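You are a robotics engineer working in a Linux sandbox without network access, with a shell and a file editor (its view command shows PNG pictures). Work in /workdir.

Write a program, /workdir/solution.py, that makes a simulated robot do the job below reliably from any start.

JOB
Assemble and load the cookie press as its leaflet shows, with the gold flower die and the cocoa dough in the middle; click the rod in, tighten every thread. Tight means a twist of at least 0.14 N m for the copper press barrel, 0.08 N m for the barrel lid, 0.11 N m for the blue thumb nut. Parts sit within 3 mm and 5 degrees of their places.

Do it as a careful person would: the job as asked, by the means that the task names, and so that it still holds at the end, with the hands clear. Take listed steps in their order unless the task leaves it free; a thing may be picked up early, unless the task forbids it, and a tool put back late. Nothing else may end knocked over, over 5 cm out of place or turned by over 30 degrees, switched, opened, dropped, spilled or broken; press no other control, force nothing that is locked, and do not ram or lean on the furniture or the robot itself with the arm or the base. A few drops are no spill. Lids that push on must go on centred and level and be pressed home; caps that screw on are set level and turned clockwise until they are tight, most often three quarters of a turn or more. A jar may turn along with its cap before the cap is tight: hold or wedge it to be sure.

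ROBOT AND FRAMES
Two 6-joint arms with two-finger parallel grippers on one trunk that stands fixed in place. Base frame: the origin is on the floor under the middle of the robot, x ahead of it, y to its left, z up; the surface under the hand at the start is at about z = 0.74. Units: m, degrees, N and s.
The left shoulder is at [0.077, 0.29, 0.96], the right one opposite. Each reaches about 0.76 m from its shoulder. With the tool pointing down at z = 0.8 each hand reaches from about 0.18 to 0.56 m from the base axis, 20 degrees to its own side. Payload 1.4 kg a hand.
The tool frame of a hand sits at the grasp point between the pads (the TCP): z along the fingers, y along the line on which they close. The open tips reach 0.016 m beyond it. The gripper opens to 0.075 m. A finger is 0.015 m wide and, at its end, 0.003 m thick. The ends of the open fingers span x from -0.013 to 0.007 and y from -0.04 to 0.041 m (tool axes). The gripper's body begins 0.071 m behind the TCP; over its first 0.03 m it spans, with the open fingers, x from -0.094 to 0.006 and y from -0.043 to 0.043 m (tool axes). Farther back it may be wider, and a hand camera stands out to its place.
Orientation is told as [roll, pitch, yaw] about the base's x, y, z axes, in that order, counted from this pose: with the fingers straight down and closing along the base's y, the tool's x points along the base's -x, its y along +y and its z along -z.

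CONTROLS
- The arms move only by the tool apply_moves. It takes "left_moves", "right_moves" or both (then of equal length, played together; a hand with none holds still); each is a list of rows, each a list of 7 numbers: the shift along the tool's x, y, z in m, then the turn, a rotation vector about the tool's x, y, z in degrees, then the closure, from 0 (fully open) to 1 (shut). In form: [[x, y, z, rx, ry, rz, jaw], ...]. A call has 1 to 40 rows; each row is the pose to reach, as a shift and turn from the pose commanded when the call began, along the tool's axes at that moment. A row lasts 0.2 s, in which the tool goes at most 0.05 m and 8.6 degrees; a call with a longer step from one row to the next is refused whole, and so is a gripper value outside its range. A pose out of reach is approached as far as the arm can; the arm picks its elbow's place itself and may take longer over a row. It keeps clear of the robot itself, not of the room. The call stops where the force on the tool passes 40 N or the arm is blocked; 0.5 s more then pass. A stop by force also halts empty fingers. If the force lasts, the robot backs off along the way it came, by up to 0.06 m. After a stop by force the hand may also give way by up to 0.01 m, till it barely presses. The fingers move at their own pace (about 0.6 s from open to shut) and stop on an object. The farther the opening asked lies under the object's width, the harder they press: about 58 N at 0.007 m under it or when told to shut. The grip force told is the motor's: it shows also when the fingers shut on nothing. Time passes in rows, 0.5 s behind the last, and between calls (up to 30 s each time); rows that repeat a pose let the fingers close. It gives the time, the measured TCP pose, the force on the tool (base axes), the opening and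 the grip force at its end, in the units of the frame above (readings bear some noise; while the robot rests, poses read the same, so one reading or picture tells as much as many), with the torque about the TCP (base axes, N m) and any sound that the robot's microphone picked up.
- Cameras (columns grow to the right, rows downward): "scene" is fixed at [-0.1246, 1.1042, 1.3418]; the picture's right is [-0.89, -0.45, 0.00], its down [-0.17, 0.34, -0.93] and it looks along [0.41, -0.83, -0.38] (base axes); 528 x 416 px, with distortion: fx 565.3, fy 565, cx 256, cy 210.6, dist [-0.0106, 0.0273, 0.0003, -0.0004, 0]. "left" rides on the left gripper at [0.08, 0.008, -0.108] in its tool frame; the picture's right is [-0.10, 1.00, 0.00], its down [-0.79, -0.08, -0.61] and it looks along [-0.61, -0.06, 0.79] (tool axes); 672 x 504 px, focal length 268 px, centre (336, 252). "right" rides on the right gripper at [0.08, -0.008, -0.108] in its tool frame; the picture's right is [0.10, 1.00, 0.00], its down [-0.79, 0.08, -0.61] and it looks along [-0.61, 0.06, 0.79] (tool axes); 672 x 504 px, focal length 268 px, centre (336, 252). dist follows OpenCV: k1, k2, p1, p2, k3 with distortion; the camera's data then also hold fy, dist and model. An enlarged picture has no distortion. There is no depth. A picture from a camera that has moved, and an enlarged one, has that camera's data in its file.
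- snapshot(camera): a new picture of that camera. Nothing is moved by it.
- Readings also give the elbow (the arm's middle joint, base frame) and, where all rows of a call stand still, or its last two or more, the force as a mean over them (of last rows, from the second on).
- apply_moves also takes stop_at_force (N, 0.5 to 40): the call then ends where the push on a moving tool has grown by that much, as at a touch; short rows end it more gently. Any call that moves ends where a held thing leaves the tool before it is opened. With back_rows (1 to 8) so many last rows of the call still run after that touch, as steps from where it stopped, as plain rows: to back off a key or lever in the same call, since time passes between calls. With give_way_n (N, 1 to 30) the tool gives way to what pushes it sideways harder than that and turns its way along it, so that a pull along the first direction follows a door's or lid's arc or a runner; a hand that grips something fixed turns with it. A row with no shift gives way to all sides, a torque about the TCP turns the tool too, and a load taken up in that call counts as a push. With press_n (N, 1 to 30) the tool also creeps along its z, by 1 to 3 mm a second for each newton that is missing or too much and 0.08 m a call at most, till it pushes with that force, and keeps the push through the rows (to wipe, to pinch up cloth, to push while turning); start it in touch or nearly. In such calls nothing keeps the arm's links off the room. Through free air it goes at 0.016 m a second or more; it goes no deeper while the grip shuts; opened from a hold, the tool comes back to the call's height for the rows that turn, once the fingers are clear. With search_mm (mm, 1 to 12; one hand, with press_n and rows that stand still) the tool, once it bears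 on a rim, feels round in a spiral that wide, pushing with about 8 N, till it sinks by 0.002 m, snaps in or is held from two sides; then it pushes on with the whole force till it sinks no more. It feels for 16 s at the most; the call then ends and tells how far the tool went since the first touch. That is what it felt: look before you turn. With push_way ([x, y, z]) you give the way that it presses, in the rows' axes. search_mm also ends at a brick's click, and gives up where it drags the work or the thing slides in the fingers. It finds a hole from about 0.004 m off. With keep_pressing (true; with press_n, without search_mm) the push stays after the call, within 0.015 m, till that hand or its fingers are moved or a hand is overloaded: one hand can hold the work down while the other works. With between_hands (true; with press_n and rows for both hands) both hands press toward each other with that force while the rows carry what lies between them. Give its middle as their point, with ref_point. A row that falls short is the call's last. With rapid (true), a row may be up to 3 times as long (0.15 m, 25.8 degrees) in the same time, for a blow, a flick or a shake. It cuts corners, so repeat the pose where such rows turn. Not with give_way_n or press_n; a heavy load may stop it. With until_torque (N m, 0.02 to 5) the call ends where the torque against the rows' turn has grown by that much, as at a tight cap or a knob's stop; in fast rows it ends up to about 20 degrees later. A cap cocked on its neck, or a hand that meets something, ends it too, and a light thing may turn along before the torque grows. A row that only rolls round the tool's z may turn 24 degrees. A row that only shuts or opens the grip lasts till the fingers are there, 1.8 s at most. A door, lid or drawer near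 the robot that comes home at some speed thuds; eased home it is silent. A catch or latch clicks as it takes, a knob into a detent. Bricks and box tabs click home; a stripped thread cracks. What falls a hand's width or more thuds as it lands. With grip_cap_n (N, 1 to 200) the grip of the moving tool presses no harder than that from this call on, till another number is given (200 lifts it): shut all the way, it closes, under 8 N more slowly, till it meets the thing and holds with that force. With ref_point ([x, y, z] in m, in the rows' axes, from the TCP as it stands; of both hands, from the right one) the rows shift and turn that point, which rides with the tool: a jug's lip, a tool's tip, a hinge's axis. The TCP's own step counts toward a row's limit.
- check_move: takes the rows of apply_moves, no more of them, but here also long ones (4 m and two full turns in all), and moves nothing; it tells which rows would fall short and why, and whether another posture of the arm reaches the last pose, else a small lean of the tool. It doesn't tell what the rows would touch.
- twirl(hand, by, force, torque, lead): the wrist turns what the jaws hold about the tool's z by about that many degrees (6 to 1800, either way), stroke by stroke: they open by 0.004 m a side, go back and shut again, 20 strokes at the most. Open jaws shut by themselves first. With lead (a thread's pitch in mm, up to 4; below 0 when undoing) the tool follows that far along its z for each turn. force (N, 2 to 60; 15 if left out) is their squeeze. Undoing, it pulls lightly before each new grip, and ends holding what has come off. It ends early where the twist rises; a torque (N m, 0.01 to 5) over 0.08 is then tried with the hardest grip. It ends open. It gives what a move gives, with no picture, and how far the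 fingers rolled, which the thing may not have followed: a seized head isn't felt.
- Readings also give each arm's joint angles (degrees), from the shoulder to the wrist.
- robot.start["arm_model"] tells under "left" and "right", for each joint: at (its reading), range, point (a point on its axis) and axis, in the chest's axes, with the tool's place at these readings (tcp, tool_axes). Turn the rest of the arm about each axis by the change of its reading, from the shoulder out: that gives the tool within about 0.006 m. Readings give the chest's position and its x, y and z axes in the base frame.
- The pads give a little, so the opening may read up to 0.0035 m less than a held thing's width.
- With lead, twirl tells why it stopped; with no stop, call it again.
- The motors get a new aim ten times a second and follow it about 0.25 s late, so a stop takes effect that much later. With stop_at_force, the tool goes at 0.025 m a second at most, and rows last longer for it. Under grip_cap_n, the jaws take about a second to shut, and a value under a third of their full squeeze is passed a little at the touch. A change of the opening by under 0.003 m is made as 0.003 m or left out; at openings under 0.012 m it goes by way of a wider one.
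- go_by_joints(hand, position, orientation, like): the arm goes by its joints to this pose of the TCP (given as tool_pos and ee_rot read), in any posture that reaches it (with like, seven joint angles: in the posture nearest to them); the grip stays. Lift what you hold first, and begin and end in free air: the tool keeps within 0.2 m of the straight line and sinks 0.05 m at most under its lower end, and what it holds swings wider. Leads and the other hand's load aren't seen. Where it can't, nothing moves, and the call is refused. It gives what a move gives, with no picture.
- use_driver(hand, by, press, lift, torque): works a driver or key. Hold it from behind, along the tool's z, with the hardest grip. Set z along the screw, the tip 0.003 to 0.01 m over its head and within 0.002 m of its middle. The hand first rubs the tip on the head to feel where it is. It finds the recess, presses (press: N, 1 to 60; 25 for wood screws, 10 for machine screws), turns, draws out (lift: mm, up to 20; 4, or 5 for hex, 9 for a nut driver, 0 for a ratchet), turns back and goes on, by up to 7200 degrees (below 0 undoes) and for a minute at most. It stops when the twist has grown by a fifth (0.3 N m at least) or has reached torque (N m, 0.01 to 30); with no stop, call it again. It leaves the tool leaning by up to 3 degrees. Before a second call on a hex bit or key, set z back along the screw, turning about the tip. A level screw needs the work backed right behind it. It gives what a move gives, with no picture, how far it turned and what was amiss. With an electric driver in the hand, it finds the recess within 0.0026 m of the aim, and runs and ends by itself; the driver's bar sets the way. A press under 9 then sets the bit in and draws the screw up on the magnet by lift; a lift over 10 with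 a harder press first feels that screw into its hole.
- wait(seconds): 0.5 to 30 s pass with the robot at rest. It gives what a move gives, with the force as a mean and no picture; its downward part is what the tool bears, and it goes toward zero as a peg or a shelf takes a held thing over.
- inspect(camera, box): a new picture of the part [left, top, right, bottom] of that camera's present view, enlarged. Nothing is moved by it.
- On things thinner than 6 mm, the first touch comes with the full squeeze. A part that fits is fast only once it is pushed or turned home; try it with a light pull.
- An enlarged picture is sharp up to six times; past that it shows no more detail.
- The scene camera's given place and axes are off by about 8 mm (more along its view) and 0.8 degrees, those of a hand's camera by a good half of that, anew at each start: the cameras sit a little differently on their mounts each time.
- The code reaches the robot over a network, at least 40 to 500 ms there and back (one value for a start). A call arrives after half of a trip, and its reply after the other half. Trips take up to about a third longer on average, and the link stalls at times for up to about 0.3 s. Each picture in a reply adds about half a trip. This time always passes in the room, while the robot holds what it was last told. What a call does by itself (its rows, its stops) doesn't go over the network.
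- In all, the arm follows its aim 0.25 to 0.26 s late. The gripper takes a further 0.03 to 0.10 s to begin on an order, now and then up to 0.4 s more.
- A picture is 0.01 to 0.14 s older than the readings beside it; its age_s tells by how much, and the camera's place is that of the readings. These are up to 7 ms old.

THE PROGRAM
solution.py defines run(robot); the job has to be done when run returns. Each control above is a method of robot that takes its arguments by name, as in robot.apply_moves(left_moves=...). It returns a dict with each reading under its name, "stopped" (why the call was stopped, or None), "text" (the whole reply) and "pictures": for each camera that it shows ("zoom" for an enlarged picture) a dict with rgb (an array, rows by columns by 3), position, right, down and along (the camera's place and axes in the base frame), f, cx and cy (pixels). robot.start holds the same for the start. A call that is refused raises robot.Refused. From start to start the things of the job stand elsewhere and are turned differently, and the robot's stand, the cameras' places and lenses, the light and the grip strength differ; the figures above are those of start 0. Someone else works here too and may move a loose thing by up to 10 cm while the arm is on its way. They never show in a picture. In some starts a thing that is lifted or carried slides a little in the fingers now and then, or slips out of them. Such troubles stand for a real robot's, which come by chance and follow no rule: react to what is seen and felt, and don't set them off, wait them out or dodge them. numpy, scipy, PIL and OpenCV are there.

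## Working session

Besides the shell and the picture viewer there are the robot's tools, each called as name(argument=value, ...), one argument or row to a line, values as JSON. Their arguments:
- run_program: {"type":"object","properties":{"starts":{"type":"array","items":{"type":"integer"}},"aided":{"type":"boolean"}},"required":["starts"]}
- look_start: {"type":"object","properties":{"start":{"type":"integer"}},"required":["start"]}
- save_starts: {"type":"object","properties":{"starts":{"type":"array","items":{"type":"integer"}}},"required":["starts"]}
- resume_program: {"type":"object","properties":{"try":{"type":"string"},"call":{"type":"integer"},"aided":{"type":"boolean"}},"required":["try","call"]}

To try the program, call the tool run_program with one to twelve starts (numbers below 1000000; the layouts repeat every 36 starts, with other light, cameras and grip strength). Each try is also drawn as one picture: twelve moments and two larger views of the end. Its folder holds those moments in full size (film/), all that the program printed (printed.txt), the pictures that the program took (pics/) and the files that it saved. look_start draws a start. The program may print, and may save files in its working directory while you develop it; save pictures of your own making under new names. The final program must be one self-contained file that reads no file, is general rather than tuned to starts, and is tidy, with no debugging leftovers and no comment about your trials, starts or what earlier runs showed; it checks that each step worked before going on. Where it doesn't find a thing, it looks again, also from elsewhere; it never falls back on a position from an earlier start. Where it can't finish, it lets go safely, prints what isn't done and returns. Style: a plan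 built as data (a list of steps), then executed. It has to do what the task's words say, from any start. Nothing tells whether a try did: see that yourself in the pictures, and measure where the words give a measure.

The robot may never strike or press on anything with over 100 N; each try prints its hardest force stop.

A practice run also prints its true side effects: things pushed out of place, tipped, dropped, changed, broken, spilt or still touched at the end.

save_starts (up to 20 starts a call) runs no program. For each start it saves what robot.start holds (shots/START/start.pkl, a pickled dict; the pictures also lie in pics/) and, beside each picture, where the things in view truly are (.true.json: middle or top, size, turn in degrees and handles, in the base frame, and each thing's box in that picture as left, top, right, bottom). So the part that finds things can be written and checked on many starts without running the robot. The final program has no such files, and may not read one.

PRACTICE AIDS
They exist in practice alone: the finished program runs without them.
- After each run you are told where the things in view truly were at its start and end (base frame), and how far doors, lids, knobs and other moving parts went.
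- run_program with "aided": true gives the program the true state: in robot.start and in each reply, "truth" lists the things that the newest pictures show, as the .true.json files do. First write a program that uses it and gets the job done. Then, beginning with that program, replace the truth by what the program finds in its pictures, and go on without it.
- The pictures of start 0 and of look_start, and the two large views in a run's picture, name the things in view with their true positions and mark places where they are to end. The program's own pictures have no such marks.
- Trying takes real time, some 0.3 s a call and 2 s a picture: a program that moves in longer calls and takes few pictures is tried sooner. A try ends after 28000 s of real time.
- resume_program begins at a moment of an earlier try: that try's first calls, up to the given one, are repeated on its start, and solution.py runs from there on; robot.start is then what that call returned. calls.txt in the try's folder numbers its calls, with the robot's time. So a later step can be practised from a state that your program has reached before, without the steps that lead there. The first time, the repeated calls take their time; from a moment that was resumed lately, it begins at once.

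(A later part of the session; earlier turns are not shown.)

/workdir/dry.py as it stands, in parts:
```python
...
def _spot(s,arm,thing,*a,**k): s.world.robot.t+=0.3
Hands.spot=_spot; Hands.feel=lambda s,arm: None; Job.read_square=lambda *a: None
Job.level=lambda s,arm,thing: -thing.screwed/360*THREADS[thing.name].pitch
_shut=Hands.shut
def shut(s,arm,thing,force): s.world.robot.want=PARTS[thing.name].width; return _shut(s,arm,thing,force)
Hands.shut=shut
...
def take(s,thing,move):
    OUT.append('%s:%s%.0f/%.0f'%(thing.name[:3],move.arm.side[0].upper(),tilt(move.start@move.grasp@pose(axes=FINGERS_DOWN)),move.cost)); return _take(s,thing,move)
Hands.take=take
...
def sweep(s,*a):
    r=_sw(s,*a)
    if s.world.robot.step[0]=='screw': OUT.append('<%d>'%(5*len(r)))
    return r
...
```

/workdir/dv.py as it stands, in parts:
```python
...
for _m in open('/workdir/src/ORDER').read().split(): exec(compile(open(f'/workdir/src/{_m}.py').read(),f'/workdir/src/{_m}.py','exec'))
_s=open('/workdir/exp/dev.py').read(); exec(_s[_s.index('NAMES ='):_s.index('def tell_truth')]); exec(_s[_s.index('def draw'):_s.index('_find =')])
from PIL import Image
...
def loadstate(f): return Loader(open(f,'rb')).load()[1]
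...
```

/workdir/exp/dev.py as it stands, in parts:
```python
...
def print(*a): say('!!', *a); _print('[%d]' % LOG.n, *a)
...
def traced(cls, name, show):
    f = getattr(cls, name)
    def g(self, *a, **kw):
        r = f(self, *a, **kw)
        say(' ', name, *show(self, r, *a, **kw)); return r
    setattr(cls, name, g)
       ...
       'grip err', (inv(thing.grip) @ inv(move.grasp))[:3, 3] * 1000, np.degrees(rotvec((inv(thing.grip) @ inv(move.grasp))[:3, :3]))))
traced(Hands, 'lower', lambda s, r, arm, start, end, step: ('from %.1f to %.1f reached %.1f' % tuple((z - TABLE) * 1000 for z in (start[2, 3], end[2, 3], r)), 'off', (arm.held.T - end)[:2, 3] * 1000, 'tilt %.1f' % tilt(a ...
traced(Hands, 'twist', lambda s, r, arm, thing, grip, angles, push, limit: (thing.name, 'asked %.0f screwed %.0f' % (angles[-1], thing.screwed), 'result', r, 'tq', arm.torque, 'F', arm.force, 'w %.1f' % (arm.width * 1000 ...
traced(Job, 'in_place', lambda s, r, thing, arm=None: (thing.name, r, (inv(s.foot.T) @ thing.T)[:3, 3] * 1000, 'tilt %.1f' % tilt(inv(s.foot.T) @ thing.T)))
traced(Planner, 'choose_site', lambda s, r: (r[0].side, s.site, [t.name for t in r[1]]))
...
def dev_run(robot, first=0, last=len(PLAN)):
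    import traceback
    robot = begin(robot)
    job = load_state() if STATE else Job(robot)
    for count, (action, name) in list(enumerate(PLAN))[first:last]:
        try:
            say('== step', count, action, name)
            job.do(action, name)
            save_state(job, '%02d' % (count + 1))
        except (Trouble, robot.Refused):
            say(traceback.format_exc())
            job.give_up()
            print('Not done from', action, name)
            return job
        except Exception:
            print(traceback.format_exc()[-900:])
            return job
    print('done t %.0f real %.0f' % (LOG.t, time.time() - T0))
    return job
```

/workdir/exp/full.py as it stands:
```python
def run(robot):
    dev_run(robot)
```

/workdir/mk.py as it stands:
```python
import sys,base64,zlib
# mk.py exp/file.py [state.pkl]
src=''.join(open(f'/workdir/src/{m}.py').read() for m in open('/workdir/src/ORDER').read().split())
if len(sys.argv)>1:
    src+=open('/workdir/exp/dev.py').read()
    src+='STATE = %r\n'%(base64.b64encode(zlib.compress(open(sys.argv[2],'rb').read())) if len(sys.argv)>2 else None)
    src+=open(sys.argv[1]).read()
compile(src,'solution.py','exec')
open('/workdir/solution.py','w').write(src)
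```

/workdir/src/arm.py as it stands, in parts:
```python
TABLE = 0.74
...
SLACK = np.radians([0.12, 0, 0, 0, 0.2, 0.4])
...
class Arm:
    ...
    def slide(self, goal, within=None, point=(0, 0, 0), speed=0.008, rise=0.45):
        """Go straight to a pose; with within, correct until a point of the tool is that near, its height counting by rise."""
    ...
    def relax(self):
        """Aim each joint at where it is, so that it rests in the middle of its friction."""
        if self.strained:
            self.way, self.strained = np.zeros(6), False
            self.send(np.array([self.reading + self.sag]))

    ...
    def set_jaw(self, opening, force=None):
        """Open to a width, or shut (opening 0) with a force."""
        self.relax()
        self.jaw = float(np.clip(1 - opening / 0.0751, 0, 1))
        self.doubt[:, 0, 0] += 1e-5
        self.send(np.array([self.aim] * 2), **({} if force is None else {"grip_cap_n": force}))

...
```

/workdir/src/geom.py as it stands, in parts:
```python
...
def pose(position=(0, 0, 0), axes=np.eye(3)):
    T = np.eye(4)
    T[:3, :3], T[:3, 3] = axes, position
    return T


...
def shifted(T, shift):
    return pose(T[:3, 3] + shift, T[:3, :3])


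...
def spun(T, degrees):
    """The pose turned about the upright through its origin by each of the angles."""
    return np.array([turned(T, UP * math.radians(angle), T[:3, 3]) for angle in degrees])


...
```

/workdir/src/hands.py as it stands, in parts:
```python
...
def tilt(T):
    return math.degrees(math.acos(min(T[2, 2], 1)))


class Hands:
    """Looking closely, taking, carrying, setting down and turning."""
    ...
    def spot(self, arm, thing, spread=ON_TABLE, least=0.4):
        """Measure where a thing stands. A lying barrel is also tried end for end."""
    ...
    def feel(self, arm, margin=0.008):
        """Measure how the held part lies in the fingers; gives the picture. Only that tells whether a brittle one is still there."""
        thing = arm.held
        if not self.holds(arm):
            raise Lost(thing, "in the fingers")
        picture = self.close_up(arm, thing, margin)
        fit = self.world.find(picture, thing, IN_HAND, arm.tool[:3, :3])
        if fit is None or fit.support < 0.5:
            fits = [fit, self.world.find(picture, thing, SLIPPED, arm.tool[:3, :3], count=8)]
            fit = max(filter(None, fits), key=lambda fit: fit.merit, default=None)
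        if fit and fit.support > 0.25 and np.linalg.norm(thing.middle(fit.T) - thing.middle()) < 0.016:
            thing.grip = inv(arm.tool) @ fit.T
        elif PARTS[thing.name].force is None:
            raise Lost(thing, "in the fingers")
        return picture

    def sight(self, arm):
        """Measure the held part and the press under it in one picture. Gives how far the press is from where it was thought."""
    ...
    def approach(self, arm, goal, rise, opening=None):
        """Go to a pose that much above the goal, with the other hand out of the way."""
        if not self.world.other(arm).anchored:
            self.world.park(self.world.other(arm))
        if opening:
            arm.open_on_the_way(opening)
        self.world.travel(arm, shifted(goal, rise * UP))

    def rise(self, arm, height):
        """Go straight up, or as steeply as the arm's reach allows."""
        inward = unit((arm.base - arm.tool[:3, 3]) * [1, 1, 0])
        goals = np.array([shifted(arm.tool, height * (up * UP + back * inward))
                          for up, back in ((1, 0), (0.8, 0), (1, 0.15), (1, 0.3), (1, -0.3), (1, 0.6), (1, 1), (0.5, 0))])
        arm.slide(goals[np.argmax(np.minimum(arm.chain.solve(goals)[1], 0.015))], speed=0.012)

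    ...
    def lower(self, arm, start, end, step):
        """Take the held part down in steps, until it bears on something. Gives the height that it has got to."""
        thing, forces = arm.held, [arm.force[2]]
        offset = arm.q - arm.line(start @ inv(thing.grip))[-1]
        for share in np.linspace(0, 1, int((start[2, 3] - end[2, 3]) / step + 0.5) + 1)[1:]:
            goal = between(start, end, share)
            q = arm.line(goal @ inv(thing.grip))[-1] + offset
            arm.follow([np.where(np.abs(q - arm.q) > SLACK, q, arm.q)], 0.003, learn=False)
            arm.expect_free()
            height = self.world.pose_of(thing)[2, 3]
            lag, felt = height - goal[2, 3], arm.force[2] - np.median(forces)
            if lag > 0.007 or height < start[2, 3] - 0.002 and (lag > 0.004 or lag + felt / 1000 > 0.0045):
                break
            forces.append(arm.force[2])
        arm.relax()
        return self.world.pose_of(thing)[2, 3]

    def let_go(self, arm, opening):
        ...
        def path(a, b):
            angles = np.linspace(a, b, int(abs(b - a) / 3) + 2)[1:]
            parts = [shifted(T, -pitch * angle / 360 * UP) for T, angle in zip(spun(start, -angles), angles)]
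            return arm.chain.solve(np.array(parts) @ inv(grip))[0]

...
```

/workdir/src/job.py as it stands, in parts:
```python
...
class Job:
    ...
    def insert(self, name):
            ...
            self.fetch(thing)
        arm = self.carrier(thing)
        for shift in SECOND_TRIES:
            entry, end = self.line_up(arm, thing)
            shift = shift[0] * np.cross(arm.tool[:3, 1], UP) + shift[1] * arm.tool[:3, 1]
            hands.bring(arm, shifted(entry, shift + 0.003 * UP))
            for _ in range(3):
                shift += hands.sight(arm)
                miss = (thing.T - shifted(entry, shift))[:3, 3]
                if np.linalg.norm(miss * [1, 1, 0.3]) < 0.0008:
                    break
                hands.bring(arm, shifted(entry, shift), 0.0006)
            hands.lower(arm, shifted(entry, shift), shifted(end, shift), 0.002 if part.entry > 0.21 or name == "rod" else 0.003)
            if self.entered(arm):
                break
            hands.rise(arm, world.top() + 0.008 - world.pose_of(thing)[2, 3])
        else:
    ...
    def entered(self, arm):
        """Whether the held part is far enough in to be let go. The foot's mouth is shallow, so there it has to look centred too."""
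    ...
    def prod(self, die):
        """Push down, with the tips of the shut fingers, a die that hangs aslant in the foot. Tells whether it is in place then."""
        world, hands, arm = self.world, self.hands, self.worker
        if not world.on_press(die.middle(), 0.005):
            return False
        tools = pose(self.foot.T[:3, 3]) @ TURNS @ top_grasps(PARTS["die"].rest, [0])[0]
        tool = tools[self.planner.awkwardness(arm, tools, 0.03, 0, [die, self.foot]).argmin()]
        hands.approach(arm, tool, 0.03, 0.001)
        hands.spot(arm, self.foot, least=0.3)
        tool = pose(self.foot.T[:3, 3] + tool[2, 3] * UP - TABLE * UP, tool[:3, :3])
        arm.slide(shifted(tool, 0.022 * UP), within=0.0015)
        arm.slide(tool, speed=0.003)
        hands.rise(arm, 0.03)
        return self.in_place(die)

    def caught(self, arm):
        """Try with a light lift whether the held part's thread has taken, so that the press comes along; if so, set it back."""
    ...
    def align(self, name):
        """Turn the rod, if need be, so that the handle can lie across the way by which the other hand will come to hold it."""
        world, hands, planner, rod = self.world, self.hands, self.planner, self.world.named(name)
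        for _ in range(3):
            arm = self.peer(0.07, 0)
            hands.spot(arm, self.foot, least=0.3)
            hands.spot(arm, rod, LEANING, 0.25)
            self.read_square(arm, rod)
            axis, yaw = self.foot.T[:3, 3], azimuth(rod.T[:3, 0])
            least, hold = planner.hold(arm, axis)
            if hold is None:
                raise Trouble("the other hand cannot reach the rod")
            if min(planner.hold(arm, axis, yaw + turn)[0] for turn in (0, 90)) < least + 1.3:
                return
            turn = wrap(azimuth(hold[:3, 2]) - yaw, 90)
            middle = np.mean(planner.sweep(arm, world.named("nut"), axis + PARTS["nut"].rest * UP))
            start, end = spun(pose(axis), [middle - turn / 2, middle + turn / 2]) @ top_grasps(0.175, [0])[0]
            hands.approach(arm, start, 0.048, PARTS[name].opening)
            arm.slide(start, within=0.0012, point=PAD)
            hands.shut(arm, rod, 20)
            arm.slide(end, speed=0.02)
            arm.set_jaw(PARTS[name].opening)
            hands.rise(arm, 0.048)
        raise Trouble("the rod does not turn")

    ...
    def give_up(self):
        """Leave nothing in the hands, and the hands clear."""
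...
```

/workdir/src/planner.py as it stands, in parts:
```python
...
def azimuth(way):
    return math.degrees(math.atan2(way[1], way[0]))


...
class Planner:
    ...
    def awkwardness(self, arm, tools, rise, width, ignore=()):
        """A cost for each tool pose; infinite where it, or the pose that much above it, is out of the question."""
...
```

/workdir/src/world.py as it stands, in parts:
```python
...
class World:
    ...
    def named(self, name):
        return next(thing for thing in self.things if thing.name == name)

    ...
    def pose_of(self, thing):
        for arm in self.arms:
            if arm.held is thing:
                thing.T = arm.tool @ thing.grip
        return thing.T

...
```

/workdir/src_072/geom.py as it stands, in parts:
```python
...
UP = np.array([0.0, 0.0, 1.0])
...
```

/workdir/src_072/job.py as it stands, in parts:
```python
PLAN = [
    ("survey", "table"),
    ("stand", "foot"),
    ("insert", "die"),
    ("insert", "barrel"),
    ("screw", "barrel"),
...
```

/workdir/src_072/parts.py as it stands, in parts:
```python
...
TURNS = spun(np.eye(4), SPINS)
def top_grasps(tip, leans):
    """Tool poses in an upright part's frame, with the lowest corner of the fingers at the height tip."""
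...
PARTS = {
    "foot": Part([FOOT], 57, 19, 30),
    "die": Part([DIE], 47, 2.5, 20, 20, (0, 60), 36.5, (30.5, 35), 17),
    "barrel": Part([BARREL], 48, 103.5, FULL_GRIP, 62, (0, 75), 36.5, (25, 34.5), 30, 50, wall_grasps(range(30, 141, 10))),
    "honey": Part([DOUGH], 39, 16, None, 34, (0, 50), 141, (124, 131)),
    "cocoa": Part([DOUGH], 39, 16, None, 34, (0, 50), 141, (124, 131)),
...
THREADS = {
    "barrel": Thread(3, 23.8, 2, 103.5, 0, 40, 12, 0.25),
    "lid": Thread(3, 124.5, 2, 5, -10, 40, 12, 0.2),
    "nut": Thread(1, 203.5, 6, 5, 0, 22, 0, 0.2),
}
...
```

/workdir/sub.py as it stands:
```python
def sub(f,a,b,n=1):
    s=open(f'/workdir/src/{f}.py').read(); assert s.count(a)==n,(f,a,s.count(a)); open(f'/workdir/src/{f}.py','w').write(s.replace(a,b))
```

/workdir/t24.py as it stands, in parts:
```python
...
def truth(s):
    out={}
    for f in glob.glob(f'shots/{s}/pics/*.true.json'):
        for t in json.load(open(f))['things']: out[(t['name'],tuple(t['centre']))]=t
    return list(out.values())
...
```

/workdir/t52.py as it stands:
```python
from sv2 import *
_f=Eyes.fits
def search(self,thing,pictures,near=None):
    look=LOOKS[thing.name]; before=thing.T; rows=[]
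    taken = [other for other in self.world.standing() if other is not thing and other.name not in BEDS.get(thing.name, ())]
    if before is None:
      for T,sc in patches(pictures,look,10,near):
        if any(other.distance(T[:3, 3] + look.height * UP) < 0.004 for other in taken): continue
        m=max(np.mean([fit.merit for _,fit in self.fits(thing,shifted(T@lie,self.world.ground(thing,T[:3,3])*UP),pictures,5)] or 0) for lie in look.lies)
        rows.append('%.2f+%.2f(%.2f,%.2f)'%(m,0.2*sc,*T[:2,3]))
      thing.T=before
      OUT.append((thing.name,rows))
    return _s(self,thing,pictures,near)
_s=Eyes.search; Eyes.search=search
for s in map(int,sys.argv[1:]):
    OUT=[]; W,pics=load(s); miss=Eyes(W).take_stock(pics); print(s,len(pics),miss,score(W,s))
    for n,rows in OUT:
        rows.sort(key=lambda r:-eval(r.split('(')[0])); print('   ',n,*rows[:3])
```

```bash
cd /workdir && python3 - <<'E'
from sub import sub
sub('hands','''        """Take the held part down in steps, until it bears on something. Gives the height that it has got to."""''','''        """Take the held part down in steps, until it bears on something. Joints that hardly have to move are left alone."""''')
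sub('hands','''        arm.relax()
        return self.world.pose_of(thing)[2, 3]
''','''        arm.relax()
''')
sub('job','''                miss = (thing.T - shifted(entry, shift))[:3, 3]''','''                miss = (world.pose_of(thing) - shifted(entry, shift))[:3, 3]''')
sub('job','''        thing = arm.held
        if thing.name in ("die", "barrel"):
            self.hands.sight(arm)
            if np.linalg.norm((thing.T - self.foot.T)[:2, 3]) > 0.002:
                return False
        return (thing.T - self.foot.T)[2, 3] < PARTS[thing.name].release[1] or thing.name in THREADS and self.caught(arm)
''','''        name, shallow = arm.held.name, arm.held.name in ("die", "barrel")
        if shallow:
            self.hands.sight(arm)
        at = (self.world.pose_of(arm.held) - self.foot.T)[:3, 3]
        if at[2] < PARTS[name].release[1] and not (shallow and np.linalg.norm(at[:2]) > 0.002):
            return True
        return name in THREADS and self.caught(arm)
''')
sub('job','''        tools = pose(self.foot.T[:3, 3]) @ TURNS @ top_grasps(PARTS["die"].rest, [0])[0]
        tool = tools[self.planner.awkwardness(arm, tools, 0.03, 0, [die, self.foot]).argmin()]
        hands.approach(arm, tool, 0.03, 0.001)
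        hands.spot(arm, self.foot, least=0.3)
        tool = pose(self.foot.T[:3, 3] + tool[2, 3] * UP - TABLE * UP, tool[:3, :3])
        arm.slide(shifted(tool, 0.022 * UP), within=0.0015)
        arm.slide(tool, speed=0.003)
''','''        tools = TURNS @ top_grasps(PARTS["die"].rest, [0])[0]
        tool = tools[self.planner.awkwardness(arm, pose(self.foot.T[:3, 3]) @ tools, 0.03, 0, [die, self.foot]).argmin()]
        hands.approach(arm, shifted(tool, self.foot.T[:3, 3]), 0.03, 0.001)
        hands.spot(arm, self.foot, least=0.3)
        arm.slide(shifted(tool, self.foot.T[:3, 3] + 0.022 * UP), within=0.0015)
        arm.slide(shifted(tool, self.foot.T[:3, 3]), speed=0.003)
''')
sub('job','''            arm.set_jaw(PARTS[name].opening)
            hands.rise(arm, 0.048)''','''            arm.set_jaw(PARTS[name].opening)
            rod.T = spun(rod.T, [turn])[0]
            hands.rise(arm, 0.048)''')
sub('job','''        except (Trouble, robot.Refused):
            job.give_up()
            print("Not done: " + ", ".join(" ".join(step) for step in PLAN[count:]))''','''        except (Trouble, robot.Refused) as error:
            job.give_up()
            print(f"Stopped, as {error}. Not done: " + ", ".join(" ".join(step) for step in PLAN[count:]))''')
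s=open('exp/dev.py').read()
s=s.replace("for z in (start[2, 3], end[2, 3], r))","for z in (start[2, 3], end[2, 3], s.world.pose_of(arm.held)[2, 3]))")
s=s.replace("traced(Job, 'in_place'","""traced(Hands, 'sight', lambda s, r, arm: (arm.held.name, 'shift', r * 1000, 'at', (s.world.pose_of(arm.held) - s.world.pressed[0].T)[:3, 3] * 1000))
traced(Job, 'prod', lambda s, r, die: (r,))
traced(Job, 'caught', lambda s, r, arm: (r,))
traced(Job, 'in_place'""")
open('exp/dev.py','w').write(s)
s=open('dry.py').read()
s=s.replace("Hands.feel=lambda s,arm: None;","Hands.feel=lambda s,arm: None; Hands.sight=lambda s,arm: np.zeros(3);")
s=s.replace("    OUT.append('%s:%s%.0f/%.0f'","    OUT.append('%s:%s%.0f/%.0f'").replace("def shut(s,arm,thing,force): s.world.robot.want","def shut(s,arm,thing,force): force==20 and thing.name=='rod' and OUT.append('TURN'); s.world.robot.want")
open('dry.py','w').write(s)
E
(OMP_NUM_THREADS=1 python3 dry.py $(seq 0 17) > dry_a.out 2>&1 & OMP_NUM_THREADS=1 python3 dry.py $(seq 18 35) > dry_b.out 2>&1; wait); cat dry_a.out dry_b.out | sed 's/die:.*lid:/../' | cut -c1-220
```

```text
0 11s 855 1217 foo:L0/2 l@0.37,0.24 ..L20/4 <245> han:L10/4 nut:L10/3 <160> <235> <150> <235> <140> <235> <130> <235> <120> <235> <110> <235> <155> 
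1 12s 928 1362 foo:L45/13 l@0.37,0.17 ..L10/3 <245> han:L10/4 nut:L10/3 <160> <150> <140> <130> <120> <140> <140> 
2 13s 913 1327 foo:L0/2 l@0.37,0.23 ..L20/5 <245> han:R40/12 han:L10/3 nut:L10/3 <160> <180> <150> <170> <140> <160> <130> <150> <120> <140> <110> <130> <140> 
3 12s 893 1296 foo:L0/2 l@0.36,0.14 ..L10/3 <245> han:R45/16 han:L10/4 nut:L10/3 <155> <145> <135> <125> <115> <135> 
4 14s 870 1258 foo:L0/2 l@0.37,0.29 ..L10/3 <245> han:R27/10 han:L10/3 nut:L10/3 <150> <170> <140> <160> <130> <150> <120> <140> <110> <130> <155> 
5 15s 900 1317 foo:R20/7 foo:L0/2 l@0.31,0.35 ..L10/4 <255> han:L34/10 han:L0/3 nut:R10/9 nut:L0/3 <155> <245> <145> <245> <135> <245> <125> <245> <115> <245> <160> 
6 13s 894 1288 foo:L0/2 l@0.31,0.17 ..L10/3 <255> han:R27/11 han:L10/3 nut:L10/3 <135> <125> <115> <135> 
7 14s 900 1307 bar:L2/6 foo:L10/3 l@0.34,0.19 ..L10/3 <245> han:R20/9 han:L10/3 nut:L10/3 <150> <140> <130> <120> <140> <140> 
8 11s 900 1338 lid:L0/6 foo:L0/2 l@0.36,0.34 ..L10/3 <245> han:L20/5 nut:R0/8 nut:L10/3 <160> <235> <150> <235> <140> <235> <130> <235> <120> <235> <160> 
9 14s 920 1351 foo:L0/2 l@0.34,0.18 ..L20/4 <245> han:R20/9 han:L10/3 nut:L0/3 <150> <140> <130> <120> <140> 
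10 13s 892 1299 bar:L2/6 foo:L27/6 l@0.35,0.30 ..L10/3 <245> han:R20/9 han:L10/3 nut:L10/3 <150> <175> <140> <165> <130> <155> <120> <145> <110> <135> <155> 
11 12s 892 1268 foo:L0/2 l@0.32,0.16 ..L20/4 <245> han:R10/9 han:L10/3 nut:L10/3 <145> <135> <125> <115> <135> 
12 11s 872 1253 foo:L0/2 l@0.36,0.24 ..L10/3 <245> han:L10/4 nut:L34/10 nut:L10/3 <160> <235> <150> <235> <140> <235> <130> <235> <120> <235> <110> <235> <155> 
13 12s 881 1255 foo:L0/2 l@0.34,0.34 ..L0/3 <255> han:R10/9 han:L0/3 nut:L10/3 <160> <180> <150> <170> <140> <160> <130> <150> <120> <140> <140> 
14 12s 900 1331 foo:L0/2 l@0.34,0.16 ..L10/3 <245> han:R0/8 han:L10/3 nut:L10/3 <145> <135> <125> <115> <135> 
15 12s 892 1274 foo:L20/4 l@0.31,0.17 ..L10/3 <255> han:R10/8 han:L10/3 nut:L10/3 <135> <125> <115> <135> 
16 10s 874 1230 foo:L0/2 l@0.35,0.18 ..L10/3 <245> han:L0/7 nut:L10/3 <145> <135> <125> <115> <235> <105> <235> <95> <235> <130> 
17 11s 885 1288 foo:L10/4 l@0.31,0.35 ..L0/3 <255> han:R45/12 han:L0/3 nut:L10/3 <160> <180> <150> <170> <140> <160> <130> <150> <120> <140> <160> 
18 12s 928 1393 nut:L0/7 foo:L27/6 l@0.41,0.24 ..L10/3 <245> han:L45/13 han:L10/3 nut:L10/3 <175> <190> <165> <180> <155> <170> <145> <160> <135> <150> <155> 
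19 11s 905 1324 foo:L0/3 l@0.36,0.34 ..L10/3 <245> han:R20/9 han:L10/3 nut:L20/5 <160> <180> <150> <170> <140> <160> <130> <150> <120> <140> <170> 
20 12s 884 1269 foo:L0/2 l@0.36,0.23 ..L10/3 <245> han:R20/9 han:L10/3 nut:L10/6 <160> <180> <150> <170> <140> <160> <130> <150> <120> <140> <110> <130> <140> 
21 14s 956 1387 bar:L2/6 nut:L0/7 foo:L20/4 l@0.36,0.23 ..L10/3 <245> han:R34/11 han:L10/3 nut:L10/3 <160> <180> <150> <170> <140> <160> <130> <150> <120> <140> <110> <130> <140> 
22 13s 898 1301 foo:L0/2 l@0.37,0.24 ..L10/3 <245> han:R20/9 han:L10/3 nut:L10/3 <160> <180> <150> <170> <140> <160> <130> <150> <120> <140> <110> <130> <140> 
23 11s 898 1311 foo:L0/2 l@0.36,0.31 ..L10/3 <245> han:R40/11 han:L10/3 nut:L10/3 <155> <175> <145> <165> <135> <155> <125> <145> <115> <135> <155> 
24 11s 896 1295 foo:L0/2 l@0.35,0.34 ..L0/3 <245> han:L34/10 han:L10/3 nut:L10/3 <155> <235> <145> <235> <135> <235> <125> <235> <115> <235> <160> 
25 12s 892 1284 lid:L0/6 foo:L10/3 l@0.37,0.25 ..L10/3 <245> han:R27/10 han:L10/3 nut:L10/3 <165> <185> <155> <175> <145> <165> <135> <155> <125> <145> <115> <135> <145> 
26 13s 890 1303 foo:L0/2 l@0.40,0.28 ..L27/6 <245> han:R34/10 han:L10/3 nut:L10/3 <150> <170> <140> <160> <130> <150> <120> <140> <110> <130> <150> 
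27 13s 894 1291 pis:L0/5 foo:L0/2 l@0.36,0.26 ..L10/3 <245> han:R27/10 han:L10/3 nut:L10/3 <145> <165> <135> <155> <125> <145> <115> <135> <105> <125> <150> 
28 10s 853 1205 foo:L10/4 l@0.32,0.24 ..L10/3 <255> han:L0/3 nut:L0/3 <160> <245> <150> <245> <140> <245> <130> <245> <120> <245> <110> <245> <155> 
29 12s 886 1274 lid:L0/6 foo:L0/2 l@0.36,0.25 ..L10/3 <245> han:L10/4 nut:R0/8 nut:L10/3 <160> <235> <150> <235> <140> <235> <130> <235> <120> <235> <110> <235> <165> 
30 14s 878 1271 foo:L0/2 l@0.37,0.28 ..L0/3 <245> han:R0/8 han:L10/3 nut:L10/3 <150> <170> <140> <160> <130> <150> <120> <140> <110> <130> <150> 
31 13s 897 1302 lid:L0/6 foo:L0/2 l@0.36,0.30 ..L10/3 <245> han:R34/10 han:L10/4 nut:L10/3 <150> <175> <140> <165> <130> <155> <120> <145> <110> <135> <165> 
32 10s 867 1229 nut:L0/7 foo:L0/2 l@0.36,0.30 ..L10/3 <245> han:L27/7 nut:L10/3 <150> <235> <140> <235> <130> <235> <120> <235> <110> <235> <155> 
33 14s 897 1309 foo:L0/2 l@0.37,0.22 ..L10/3 <245> han:R0/9 han:L10/3 nut:L10/3 <155> <180> <145> <170> <135> <160> <125> <150> <115> <140> <105> <130> <140> 
34 14s 923 1380 pis:L0/5 foo:L10/3 l@0.41,0.24 ..L10/3 <245> han:R10/9 han:L10/3 nut:L10/3 <170> <195> <160> <185> <150> <175> <140> <165> <130> <155> <155> 
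35 11s 893 1282 lid:L0/6 foo:L10/5 l@0.35,0.20 ..L10/3 <245> han:L20/7 nut:L10/3 <150> <235> <140> <235> <130> <235> <120> <235> <110> <235> <100> <235> <145> 
```

```bash
cd /workdir && grep -c TURN dry_a.out dry_b.out; grep -c FAIL dry_a.out dry_b.out; grep -n "rod" dry_a.out | head -2 | cut -c1-330; sed -i "s/if s.world.robot.step\[0\]=='screw': OUT/if s.world.robot.step[0]=='screw' and traceback.extract_stack()[-2].name=='screw': OUT/" dry.py; grep -n "TURN" dry.py; python3 dry.py 13
```

```text
dry_a.out:0
dry_b.out:0
dry_a.out:0
dry_b.out:0
1:0 11s 855 1217 foo:L0/2 l@0.37,0.24 die:L0/3 bar:L38/14 <235> hon:L0/4 coc:L0/3 hon:L10/4 pis:L0/2 rod:L27/5 lid:L20/4 <245> han:L10/4 nut:L10/3 <160> <235> <150> <235> <140> <235> <130> <235> <120> <235> <110> <235> <155> 
2:1 12s 928 1362 foo:L45/13 l@0.37,0.17 die:L0/3 bar:L35/22 bar:L39/15 <235> hon:R0/6 hon:L0/2 coc:L20/5 hon:R0/6 hon:L0/2 pis:L10/2 rod:R34/8 lid:L10/3 <245> han:L10/4 nut:L10/3 <160> <150> <140> <130> <120> <140> <140> 
44:def shut(s,arm,thing,force): force==20 and thing.name=='rod' and OUT.append('TURN'); s.world.robot.want=PARTS[thing.name].width; return _shut(s,arm,thing,force)
13 12s 881 1255 foo:L0/2 [16 33] l@0.34,0.34 die:L0/3 [30 58] bar:L48/13 [46 94] <235> [292 381] hon:L10/4 [316 421] coc:L0/3 [340 459] hon:L10/4 [364 500] pis:L10/2 [383 532] rod:L34/7 [403 568] [407 575] lid:L0/3 [445 636] <255> [690 925] [691 928] han:R10/9 han:L0/3 [731 1010] nut:L10/3 [748 1041] <140> [879 1243] [881 1255] 
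```

```bash
cd /workdir && python3 - <<'E'
from dv import *
import re
for run in sorted(glob.glob('runs/067_start*')+glob.glob('runs/07[01]_start*')):
    if not os.path.exists(run+'/state_13.pkl'): continue
    job=loadstate(run+'/state_13.pkl'); W=job.world; rod=W.named('rod')
    print(run[5:],'model %.1f'%(azimuth(rod.T[:3,0])%90),re.findall(r'read_square yaw (\S+)',open(run+'/trace.txt').read()),'tilt %.1f'%tilt(rod.T))
from t24 import truth
print([[ (t['name'][:3],t['yaw']) for t in truth(s) if 'rod' in t['name']] for s in range(8)])
E
```

```text
067_start1 model 60.1 ['59.8'] tilt 0.2
067_start3 model 59.7 [] tilt 0.0
067_start6 model 57.9 ['28.7', '28.5'] tilt 0.4
070_start10 model 10.2 [] tilt 0.4
070_start7 model 18.5 ['72.9'] tilt 0.1
071_start10 model 4.1 ['28.2'] tilt 0.6
071_start11 model 39.1 ['48.1'] tilt 3.5
071_start12 model 75.8 ['19.3'] tilt 0.6
071_start13 model 29.4 ['29.4'] tilt 0.1
071_start15 model 58.7 ['58.3'] tilt 0.1
071_start8 model 4.8 ['29.3', '29.1'] tilt 0.1
071_start9 model 59.8 ['59.4'] tilt 0.4
[[('pis', -83.0), ('rod', -83.0)], [('pis', -67.0), ('rod', -67.0)], [('pis', -93.0)], [('pis', -88.0)], [('pis', -83.0), ('rod', -83.0)], [('pis', -87.0)], [('pis', -88.0), ('rod', -88.0)], [('pis', -72.0), ('rod', -72.0)]]
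```

```bash
cd /workdir
python3 mk.py exp/full.py
```

```text
(no output)
```

run_program(
  starts=[23,24,25,26,27,28,29,30],
)

```text
start 23: the program ran to its end; ended at 1204 s after 468 calls; force stops 0; side effects: none; picture: runs/073_start23/film.png
truly, at the start (base frame, m): cookie press foot middle [0.339, 0.262, 0.756], turned -32.0 degrees; flower die middle [0.479, 0.458, 0.763], turned -83.0 degrees; honey dough round middle [0.401, -0.001, 0.759], turned -88.0 degrees; cocoa dough round middle [0.338, 0.033, 0.759], turned -88.0 degrees; honey dough round middle [0.34, -0.038, 0.759], turned -88.0 degrees; press piston middle [0.496, 0.192, 0.753], turned 78.0 degrees; press handle middle [0.626, -0.014, 0.746], turned 79.0 degrees; copper press barrel middle [0.488, 0.304, 0.765], turned -115.0 degrees; piston rod middle [0.5, 0.052, 0.795], turned -87.0 degrees; barrel lid middle [0.62, 0.102, 0.751], turned 164.0 degrees; blue thumb nut middle [0.4, 0.151, 0.748], turned -159.0 degrees; dough plate middle [0.36, -0.002, 0.746], turned -88.0 degrees; star die middle [0.399, 0.448, 0.763], turned -83.0 degrees; rod holder middle [0.5, 0.052, 0.756], turned -87.0 degrees; die holder middle [0.479, 0.458, 0.75], turned -83.0 degrees; ribbon die middle [0.558, 0.469, 0.763], turned -83.0 degrees
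truly, at the end (base frame, m): cookie press foot middle [0.571, 0.334, 0.777], turned -58.0 degrees; flower die middle [0.568, 0.332, 0.776], turned 109.0 degrees; honey dough round middle [0.401, -0.001, 0.759], turned -88.0 degrees; cocoa dough round middle [0.338, 0.033, 0.759], turned -88.0 degrees; honey dough round middle [0.34, -0.038, 0.759], turned -88.0 degrees; press piston middle [0.496, 0.192, 0.753], turned 78.0 degrees; press handle middle [0.626, -0.014, 0.746], turned 79.0 degrees; copper press barrel middle [0.511, 0.299, 0.77], turned 150.0 degrees; piston rod middle [0.5, 0.052, 0.795], turned -87.0 degrees; barrel lid middle [0.62, 0.102, 0.751], turned 164.0 degrees; blue thumb nut middle [0.4, 0.151, 0.748], turned -159.0 degrees; die holder middle [0.479, 0.458, 0.75], turned -83.0 degrees; ribbon die middle [0.558, 0.469, 0.763], turned -83.0 degrees
[158] insert barrel: the foot is not where it was
[217] insert barrel: the foot is not where it was
[276] insert barrel: the foot is not where it was
[334] insert barrel: the foot is not where it was
[393] insert barrel: the foot is not where it was
[452] insert barrel: the foot is not where it was
[468] Not done from insert barrel

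start 24: the program ran to its end; ended at 1280 s after 864 calls; force stops 0; side effects: none; picture: runs/073_start24/film.png
truly, at the start (base frame, m): cookie press foot middle [0.508, 0.255, 0.756], turned -81.0 degrees; flower die middle [0.525, 0.364, 0.763], turned -88.0 degrees; honey dough round middle [0.46, 0.034, 0.759], turned -87.0 degrees; cocoa dough round middle [0.397, 0.066, 0.759], turned -87.0 degrees; honey dough round middle [0.401, -0.005, 0.759], turned -87.0 degrees; press piston middle [0.611, 0.2, 0.753], turned 162.0 degrees; press handle middle [0.622, 0.039, 0.746], turned 0.0 degrees; copper press barrel middle [0.437, 0.498, 0.765], turned 132.0 degrees; piston rod middle [0.553, 0.102, 0.795], turned -95.0 degrees; barrel lid middle [0.313, 0.233, 0.751], turned -53.0 degrees; blue thumb nut middle [0.277, 0.046, 0.748], turned 170.0 degrees; star die middle [0.445, 0.361, 0.763], turned -88.0 degrees; dough plate middle [0.419, 0.031, 0.746], turned -87.0 degrees; die holder middle [0.525, 0.364, 0.75], turned -88.0 degrees; rod holder middle [0.553, 0.102, 0.756], turned -95.0 degrees; ribbon die middle [0.605, 0.367, 0.763], turned -88.0 degrees
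truly, at the end (base frame, m): cookie press foot middle [0.351, 0.326, 0.756], turned -79.0 degrees; flower die middle [0.351, 0.327, 0.76], turned -33.0 degrees; honey dough round middle [0.351, 0.325, 0.833], turned -57.0 degrees; press piston middle [0.351, 0.327, 0.861], turned 177.0 degrees; press handle middle [0.351, 0.327, 0.937], turned 16.0 degrees; copper press barrel middle [0.351, 0.326, 0.82], turned -86.0 degrees; piston rod middle [0.351, 0.327, 0.906], turned -74.0 degrees; barrel lid middle [0.351, 0.326, 0.876], turned -41.0 degrees; blue thumb nut middle [0.351, 0.327, 0.952], turned -132.0 degrees; star die middle [0.445, 0.361, 0.763], turned -88.0 degrees; die holder middle [0.525, 0.364, 0.75], turned -88.0 degrees; ribbon die middle [0.605, 0.367, 0.763], turned -88.0 degrees; sugar bee middle [0.545, 0.61, 0.764], turned 0.0 degrees; sugar flower middle [0.545, 0.655, 0.762], turned 0.0 degrees; sugar bee middle [0.545, 0.7, 0.764], turned 0.0 degrees
[864] done t 1280 real 2105

start 25: the program ran to its end; ended at 1430 s after 1008 calls; force stops 0; side effects: none; picture: runs/073_start25/film.png
truly, at the start (base frame, m): cookie press foot middle [0.475, 0.071, 0.756], turned 74.0 degrees; flower die middle [0.517, 0.365, 0.763], turned -79.0 degrees; honey dough round middle [0.449, -0.101, 0.759], turned -90.0 degrees; cocoa dough round middle [0.387, -0.065, 0.759], turned -90.0 degrees; honey dough round middle [0.387, -0.136, 0.759], turned -90.0 degrees; press piston middle [0.352, 0.104, 0.753], turned 165.0 degrees; press handle middle [0.589, -0.092, 0.746], turned 63.0 degrees; copper press barrel middle [0.594, 0.232, 0.765], turned 62.0 degrees; piston rod middle [0.593, 0.026, 0.795], turned -90.0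 degrees; barrel lid middle [0.366, 0.216, 0.751], turned -15.0 degrees; blue thumb nut middle [0.466, 0.192, 0.748], turned 44.0 degrees; dough plate middle [0.408, -0.101, 0.746], turned -90.0 degrees; star die middle [0.439, 0.351, 0.763], turned -79.0 degrees; die holder middle [0.517, 0.365, 0.75], turned -79.0 degrees; rod holder middle [0.593, 0.026, 0.756], turned -90.0 degrees; ribbon die middle [0.596, 0.38, 0.763], turned -79.0 degrees
truly, at the end (base frame, m): cookie press foot middle [0.367, 0.251, 0.756], turned 119.0 degrees; flower die middle [0.368, 0.251, 0.76], turned -59.0 degrees; honey dough round middle [0.367, 0.251, 0.833], turned -63.0 degrees; press piston middle [0.367, 0.252, 0.861], turned 162.0 degrees; press handle middle [0.366, 0.252, 0.937], turned -3.0 degrees; copper press barrel middle [0.367, 0.251, 0.82], turned -92.0 degrees; piston rod middle [0.367, 0.252, 0.906], turned -93.0 degrees; barrel lid middle [0.367, 0.251, 0.876], turned -2.0 degrees; blue thumb nut middle [0.367, 0.251, 0.952], turned 8.0 degrees; star die middle [0.439, 0.351, 0.763], turned -79.0 degrees; die holder middle [0.517, 0.365, 0.75], turned -79.0 degrees; ribbon die middle [0.596, 0.38, 0.763], turned -79.0 degrees; dough plate middle [0.408, -0.101, 0.746], turned -90.0 degrees; pick holder middle [0.595, 0.645, 0.752], turned -90.0 degrees
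[1008] done t 1430 real 2323

start 26: the program ran to its end; ended at 1594 s after 953 calls; force stops 0; side effects: none; picture: runs/073_start26/film.png
truly, at the start (base frame, m): cookie press foot middle [0.419, 0.125, 0.756], turned -82.0 degrees; flower die middle [0.479, 0.409, 0.763], turned -65.0 degrees; honey dough round middle [0.497, -0.029, 0.759], turned -77.0 degrees; cocoa dough round middle [0.429, -0.008, 0.759], turned -77.0 degrees; honey dough round middle [0.445, -0.077, 0.759], turned -77.0 degrees; press piston middle [0.531, 0.196, 0.753], turned 117.0 degrees; press handle middle [0.626, -0.083, 0.746], turned -138.0 degrees; copper press barrel middle [0.633, 0.155, 0.765], turned 155.0 degrees; piston rod middle [0.618, 0.051, 0.795], turned -55.0 degrees; barrel lid middle [0.643, 0.266, 0.751], turned 49.0 degrees; blue thumb nut middle [0.453, 0.211, 0.748], turned -5.0 degrees; star die middle [0.406, 0.376, 0.763], turned -65.0 degrees; die holder middle [0.479, 0.409, 0.75], turned -65.0 degrees; ribbon die middle [0.551, 0.443, 0.763], turned -65.0 degrees; sugar bee middle [0.595, 0.56, 0.764], turned 0.0 degrees; sugar flower middle [0.595, 0.605, 0.762], turned 0.0 degrees
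truly, at the end (base frame, m): cookie press foot middle [0.368, 0.263, 0.756], turned -37.0 degrees; flower die middle [0.368, 0.263, 0.76], turned -67.0 degrees; cocoa dough round middle [0.369, 0.262, 0.804], turned -48.0 degrees; honey dough round middle [0.369, 0.263, 0.775], turned -44.0 degrees; press piston middle [0.369, 0.263, 0.861], turned 119.0 degrees; press handle middle [0.368, 0.263, 0.938], turned 137.0 degrees; copper press barrel middle [0.368, 0.263, 0.82], turned -99.0 degrees; piston rod middle [0.369, 0.263, 0.906], turned -43.0 degrees; barrel lid middle [0.368, 0.263, 0.876], turned 36.0 degrees; blue thumb nut middle [0.369, 0.263, 0.952], turned -15.0 degrees; star die middle [0.406, 0.376, 0.763], turned -65.0 degrees; die holder middle [0.479, 0.409, 0.75], turned -65.0 degrees; ribbon die middle [0.551, 0.443, 0.763], turned -65.0 degrees; sugar bee middle [0.595, 0.56, 0.764], turned 0.0 degrees; sugar flower middle [0.595, 0.605, 0.762], turned 0.0 degrees; sugar bee middle [0.595, 0.65, 0.764], turned 0.0 degrees
[53] stand foot: the foot is not where it was
[99] insert die: the left arm was stopped: stopped in row 17 (left hand): the held thing left the tool; the commanded pose is now the measured one
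[149] insert barrel: the barrel is not where it was
[953] done t 1594 real 2396

start 27: the program ran to its end; ended at 1281 s after 932 calls; force stops 1, the hardest at 75 N; side effects: none; picture: runs/073_start27/film.png
truly, at the start (base frame, m): cookie press foot middle [0.406, 0.139, 0.756], turned 40.0 degrees; flower die middle [0.337, 0.358, 0.763], turned -92.0 degrees; honey dough round middle [0.36, -0.06, 0.759], turned -92.0 degrees; cocoa dough round middle [0.299, -0.023, 0.759], turned -92.0 degrees; honey dough round middle [0.297, -0.094, 0.759], turned -92.0 degrees; press piston middle [0.377, 0.235, 0.753], turned -92.0 degrees; press handle middle [0.56, 0.003, 0.746], turned 64.0 degrees; copper press barrel middle [0.528, 0.118, 0.765], turned -46.0 degrees; piston rod middle [0.47, -0.011, 0.795], turned -76.0 degrees; barrel lid middle [0.259, 0.077, 0.751], turned -179.0 degrees; blue thumb nut middle [0.306, 0.148, 0.748], turned 112.0 degrees; dough plate middle [0.319, -0.059, 0.746], turned -92.0 degrees; rod holder middle [0.47, -0.011, 0.756], turned -76.0 degrees; star die middle [0.257, 0.36, 0.763], turned -92.0 degrees; die holder middle [0.337, 0.358, 0.75], turned -92.0 degrees; ribbon die middle [0.417, 0.356, 0.763], turned -92.0 degrees
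truly, at the end (base frame, m): cookie press foot middle [0.361, 0.266, 0.756], turned 11.0 degrees; honey dough round middle [0.361, 0.266, 0.775], turned -37.0 degrees; cocoa dough round middle [0.36, 0.267, 0.804], turned -48.0 degrees; honey dough round middle [0.359, 0.266, 0.833], turned -12.0 degrees; press piston middle [0.361, 0.266, 0.861], turned -86.0 degrees; press handle middle [0.361, 0.266, 0.937], turned 107.0 degrees; copper press barrel middle [0.361, 0.266, 0.82], turned -85.0 degrees; piston rod middle [0.361, 0.266, 0.906], turned -158.0 degrees; barrel lid middle [0.361, 0.266, 0.876], turned -122.0 degrees; blue thumb nut middle [0.361, 0.266, 0.952], turned 130.0 degrees; star die middle [0.257, 0.36, 0.763], turned -92.0 degrees; die holder middle [0.337, 0.358, 0.75], turned -92.0 degrees; ribbon die middle [0.417, 0.356, 0.763], turned -92.0 degrees; sugar bee middle [0.495, 0.51, 0.764], turned 0.0 degrees; sugar flower middle [0.495, 0.555, 0.762], turned 0.0 degrees; sugar bee middle [0.495, 0.6, 0.764], turned 0.0 degrees
[197] screw barrel: the barrel is not between the fingers
[477] click rod: the rod did not click
[671] insert handle: the handle is not where it was
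[932] done t 1281 real 1928

start 28: the program ran to its end; ended at 1034 s after 503 calls; force stops 0; side effects: none; picture: runs/073_start28/film.png
truly, at the start (base frame, m): cookie press foot middle [0.546, 0.079, 0.756], turned -102.0 degrees; flower die middle [0.382, 0.327, 0.763], turned -92.0 degrees; honey dough round middle [0.37, -0.102, 0.759], turned -88.0 degrees; cocoa dough round middle [0.308, -0.069, 0.759], turned -88.0 degrees; honey dough round middle [0.309, -0.14, 0.759], turned -88.0 degrees; press piston middle [0.308, 0.401, 0.753], turned -97.0 degrees; press handle middle [0.386, 0.175, 0.746], turned 30.0 degrees; copper press barrel middle [0.545, 0.215, 0.765], turned -6.0 degrees; piston rod middle [0.465, -0.078, 0.795], turned -104.0 degrees; barrel lid middle [0.426, 0.069, 0.751], turned -49.0 degrees; blue thumb nut middle [0.277, 0.131, 0.748], turned 93.0 degrees; dough plate middle [0.329, -0.104, 0.746], turned -88.0 degrees; star die middle [0.302, 0.33, 0.763], turned -92.0 degrees; rod holder middle [0.465, -0.078, 0.756], turned -104.0 degrees; die holder middle [0.382, 0.327, 0.75], turned -92.0 degrees; ribbon die middle [0.462, 0.324, 0.763], turned -92.0 degrees
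truly, at the end (base frame, m): cookie press foot middle [0.33, 0.237, 0.756], turned -5.0 degrees; flower die middle [0.329, 0.237, 0.76], turned -124.0 degrees; press piston middle [0.329, 0.236, 0.861], turned -137.0 degrees; press handle middle [0.386, 0.175, 0.746], turned 30.0 degrees; copper press barrel middle [0.33, 0.237, 0.82], turned 79.0 degrees; piston rod middle [0.405, 0.333, 0.755], turned -8.0 degrees; barrel lid middle [0.426, 0.069, 0.751], turned -49.0 degrees; blue thumb nut middle [0.277, 0.131, 0.748], turned 93.0 degrees; star die middle [0.302, 0.33, 0.763], turned -92.0 degrees; die holder middle [0.382, 0.327, 0.75], turned -92.0 degrees; ribbon die middle [0.462, 0.324, 0.763], turned -92.0 degrees; dough plate middle [0.329, -0.104, 0.746], turned -88.0 degrees; pick holder middle [0.495, 0.645, 0.752], turned -90.0 degrees; honey-topped comb cake middle [0.58, 0.586, 0.756], turned -90.0 degrees; rod holder middle [0.464, -0.07, 0.756], turned -104.0 degrees; chocolate-topped comb cake middle [0.58, 0.668, 0.756], turned -90.0 degrees
[425] insert rod: the rod is not in its place
[450] insert rod: the rod is not where it was
[463] insert rod: the rod is not where it was
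[476] insert rod: the rod is not where it was
[489] insert rod: the rod is not where it was
[502] insert rod: the rod is not where it was
[503] Not done from insert rod

start 29: the program ran to its end; ended at 1312 s after 862 calls; force stops 0; side effects: none; picture: runs/073_start29/film.png
truly, at the start (base frame, m): cookie press foot middle [0.433, 0.13, 0.756], turned -5.0 degrees; flower die middle [0.362, 0.341, 0.763], turned -105.0 degrees; honey dough round middle [0.35, -0.067, 0.759], turned -90.0 degrees; cocoa dough round middle [0.288, -0.032, 0.759], turned -90.0 degrees; honey dough round middle [0.288, -0.103, 0.759], turned -90.0 degrees; press piston middle [0.233, 0.238, 0.753], turned 47.0 degrees; press handle middle [0.55, 0.157, 0.746], turned 56.0 degrees; copper press barrel middle [0.566, 0.258, 0.765], turned 16.0 degrees; piston rod middle [0.49, -0.057, 0.795], turned -119.0 degrees; barrel lid middle [0.331, 0.211, 0.751], turned -20.0 degrees; blue thumb nut middle [0.504, -0.128, 0.748], turned -2.0 degrees; dough plate middle [0.309, -0.067, 0.746], turned -90.0 degrees; rod holder middle [0.49, -0.057, 0.756], turned -119.0 degrees; star die middle [0.285, 0.361, 0.763], turned -105.0 degrees; die holder middle [0.362, 0.341, 0.75], turned -105.0 degrees; ribbon die middle [0.439, 0.32, 0.763], turned -105.0 degrees
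truly, at the end (base frame, m): cookie press foot middle [0.368, 0.252, 0.756], turned -99.0 degrees; flower die middle [0.367, 0.252, 0.76], turned -133.0 degrees; press piston middle [0.368, 0.253, 0.861], turned 32.0 degrees; press handle middle [0.368, 0.252, 0.937], turned -17.0 degrees; copper press barrel middle [0.368, 0.252, 0.82], turned 73.0 degrees; piston rod middle [0.368, 0.253, 0.906], turned -106.0 degrees; barrel lid middle [0.368, 0.252, 0.876], turned -7.0 degrees; blue thumb nut middle [0.368, 0.252, 0.952], turned 144.0 degrees; star die middle [0.285, 0.361, 0.763], turned -105.0 degrees; die holder middle [0.362, 0.341, 0.75], turned -105.0 degrees; ribbon die middle [0.439, 0.32, 0.763], turned -105.0 degrees; sugar bee middle [0.495, 0.51, 0.764], turned 0.0 degrees; sugar flower middle [0.495, 0.555, 0.762], turned 0.0 degrees; sugar bee middle [0.495, 0.6, 0.764], turned 0.0 degrees; sugar flower middle [0.495, 0.645, 0.762], turned 0.0 degrees; pick holder middle [0.495, 0.645, 0.752], turned -90.0 degrees
[73] stand foot: the foot is not where it was
[862] done t 1312 real 2083

start 30: the program ran to its end; ended at 1145 s after 808 calls; force stops 0; side effects: none; picture: runs/073_start30/film.png
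truly, at the start (base frame, m): cookie press foot middle [0.3, 0.13, 0.756], turned 86.0 degrees; flower die middle [0.444, 0.365, 0.763], turned -90.0 degrees; honey dough round middle [0.348, -0.083, 0.759], turned -99.0 degrees; cocoa dough round middle [0.292, -0.038, 0.759], turned -99.0 degrees; honey dough round middle [0.282, -0.108, 0.759], turned -99.0 degrees; press piston middle [0.413, 0.1, 0.753], turned -124.0 degrees; press handle middle [0.47, -0.103, 0.746], turned -173.0 degrees; copper press barrel middle [0.55, 0.248, 0.765], turned 58.0 degrees; piston rod middle [0.491, 0.054, 0.795], turned -76.0 degrees; barrel lid middle [0.268, 0.242, 0.751], turned -119.0 degrees; blue thumb nut middle [0.389, 0.179, 0.748], turned 28.0 degrees; dough plate middle [0.307, -0.076, 0.746], turned -99.0 degrees; rod holder middle [0.491, 0.054, 0.756], turned -76.0 degrees; star die middle [0.364, 0.365, 0.763], turned -90.0 degrees; die holder middle [0.444, 0.365, 0.75], turned -90.0 degrees; ribbon die middle [0.524, 0.364, 0.763], turned -90.0 degrees
truly, at the end (base frame, m): cookie press foot middle [0.361, 0.283, 0.756], turned 56.0 degrees; flower die middle [0.361, 0.283, 0.76], turned -117.0 degrees; cocoa dough round middle [0.361, 0.282, 0.804], turned -40.0 degrees; press piston middle [0.361, 0.283, 0.861], turned 174.0 degrees; press handle middle [0.361, 0.283, 0.938], turned -43.0 degrees; copper press barrel middle [0.361, 0.283, 0.82], turned -84.0 degrees; piston rod middle [0.361, 0.283, 0.906], turned 46.0 degrees; barrel lid middle [0.361, 0.283, 0.876], turned -62.0 degrees; blue thumb nut middle [0.361, 0.283, 0.952], turned 39.0 degrees; star die middle [0.364, 0.365, 0.763], turned -90.0 degrees; die holder middle [0.444,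 0.365, 0.75], turned -90.0 degrees; ribbon die middle [0.524, 0.364, 0.763], turned -90.0 degrees; pick holder middle [0.495, 0.645, 0.752], turned -90.0 degrees; dough plate middle [0.307, -0.076, 0.746], turned -99.0 degrees; honey-topped comb cake middle [0.58, 0.586, 0.756], turned -90.0 degrees
[808] done t 1145 real 1830
```

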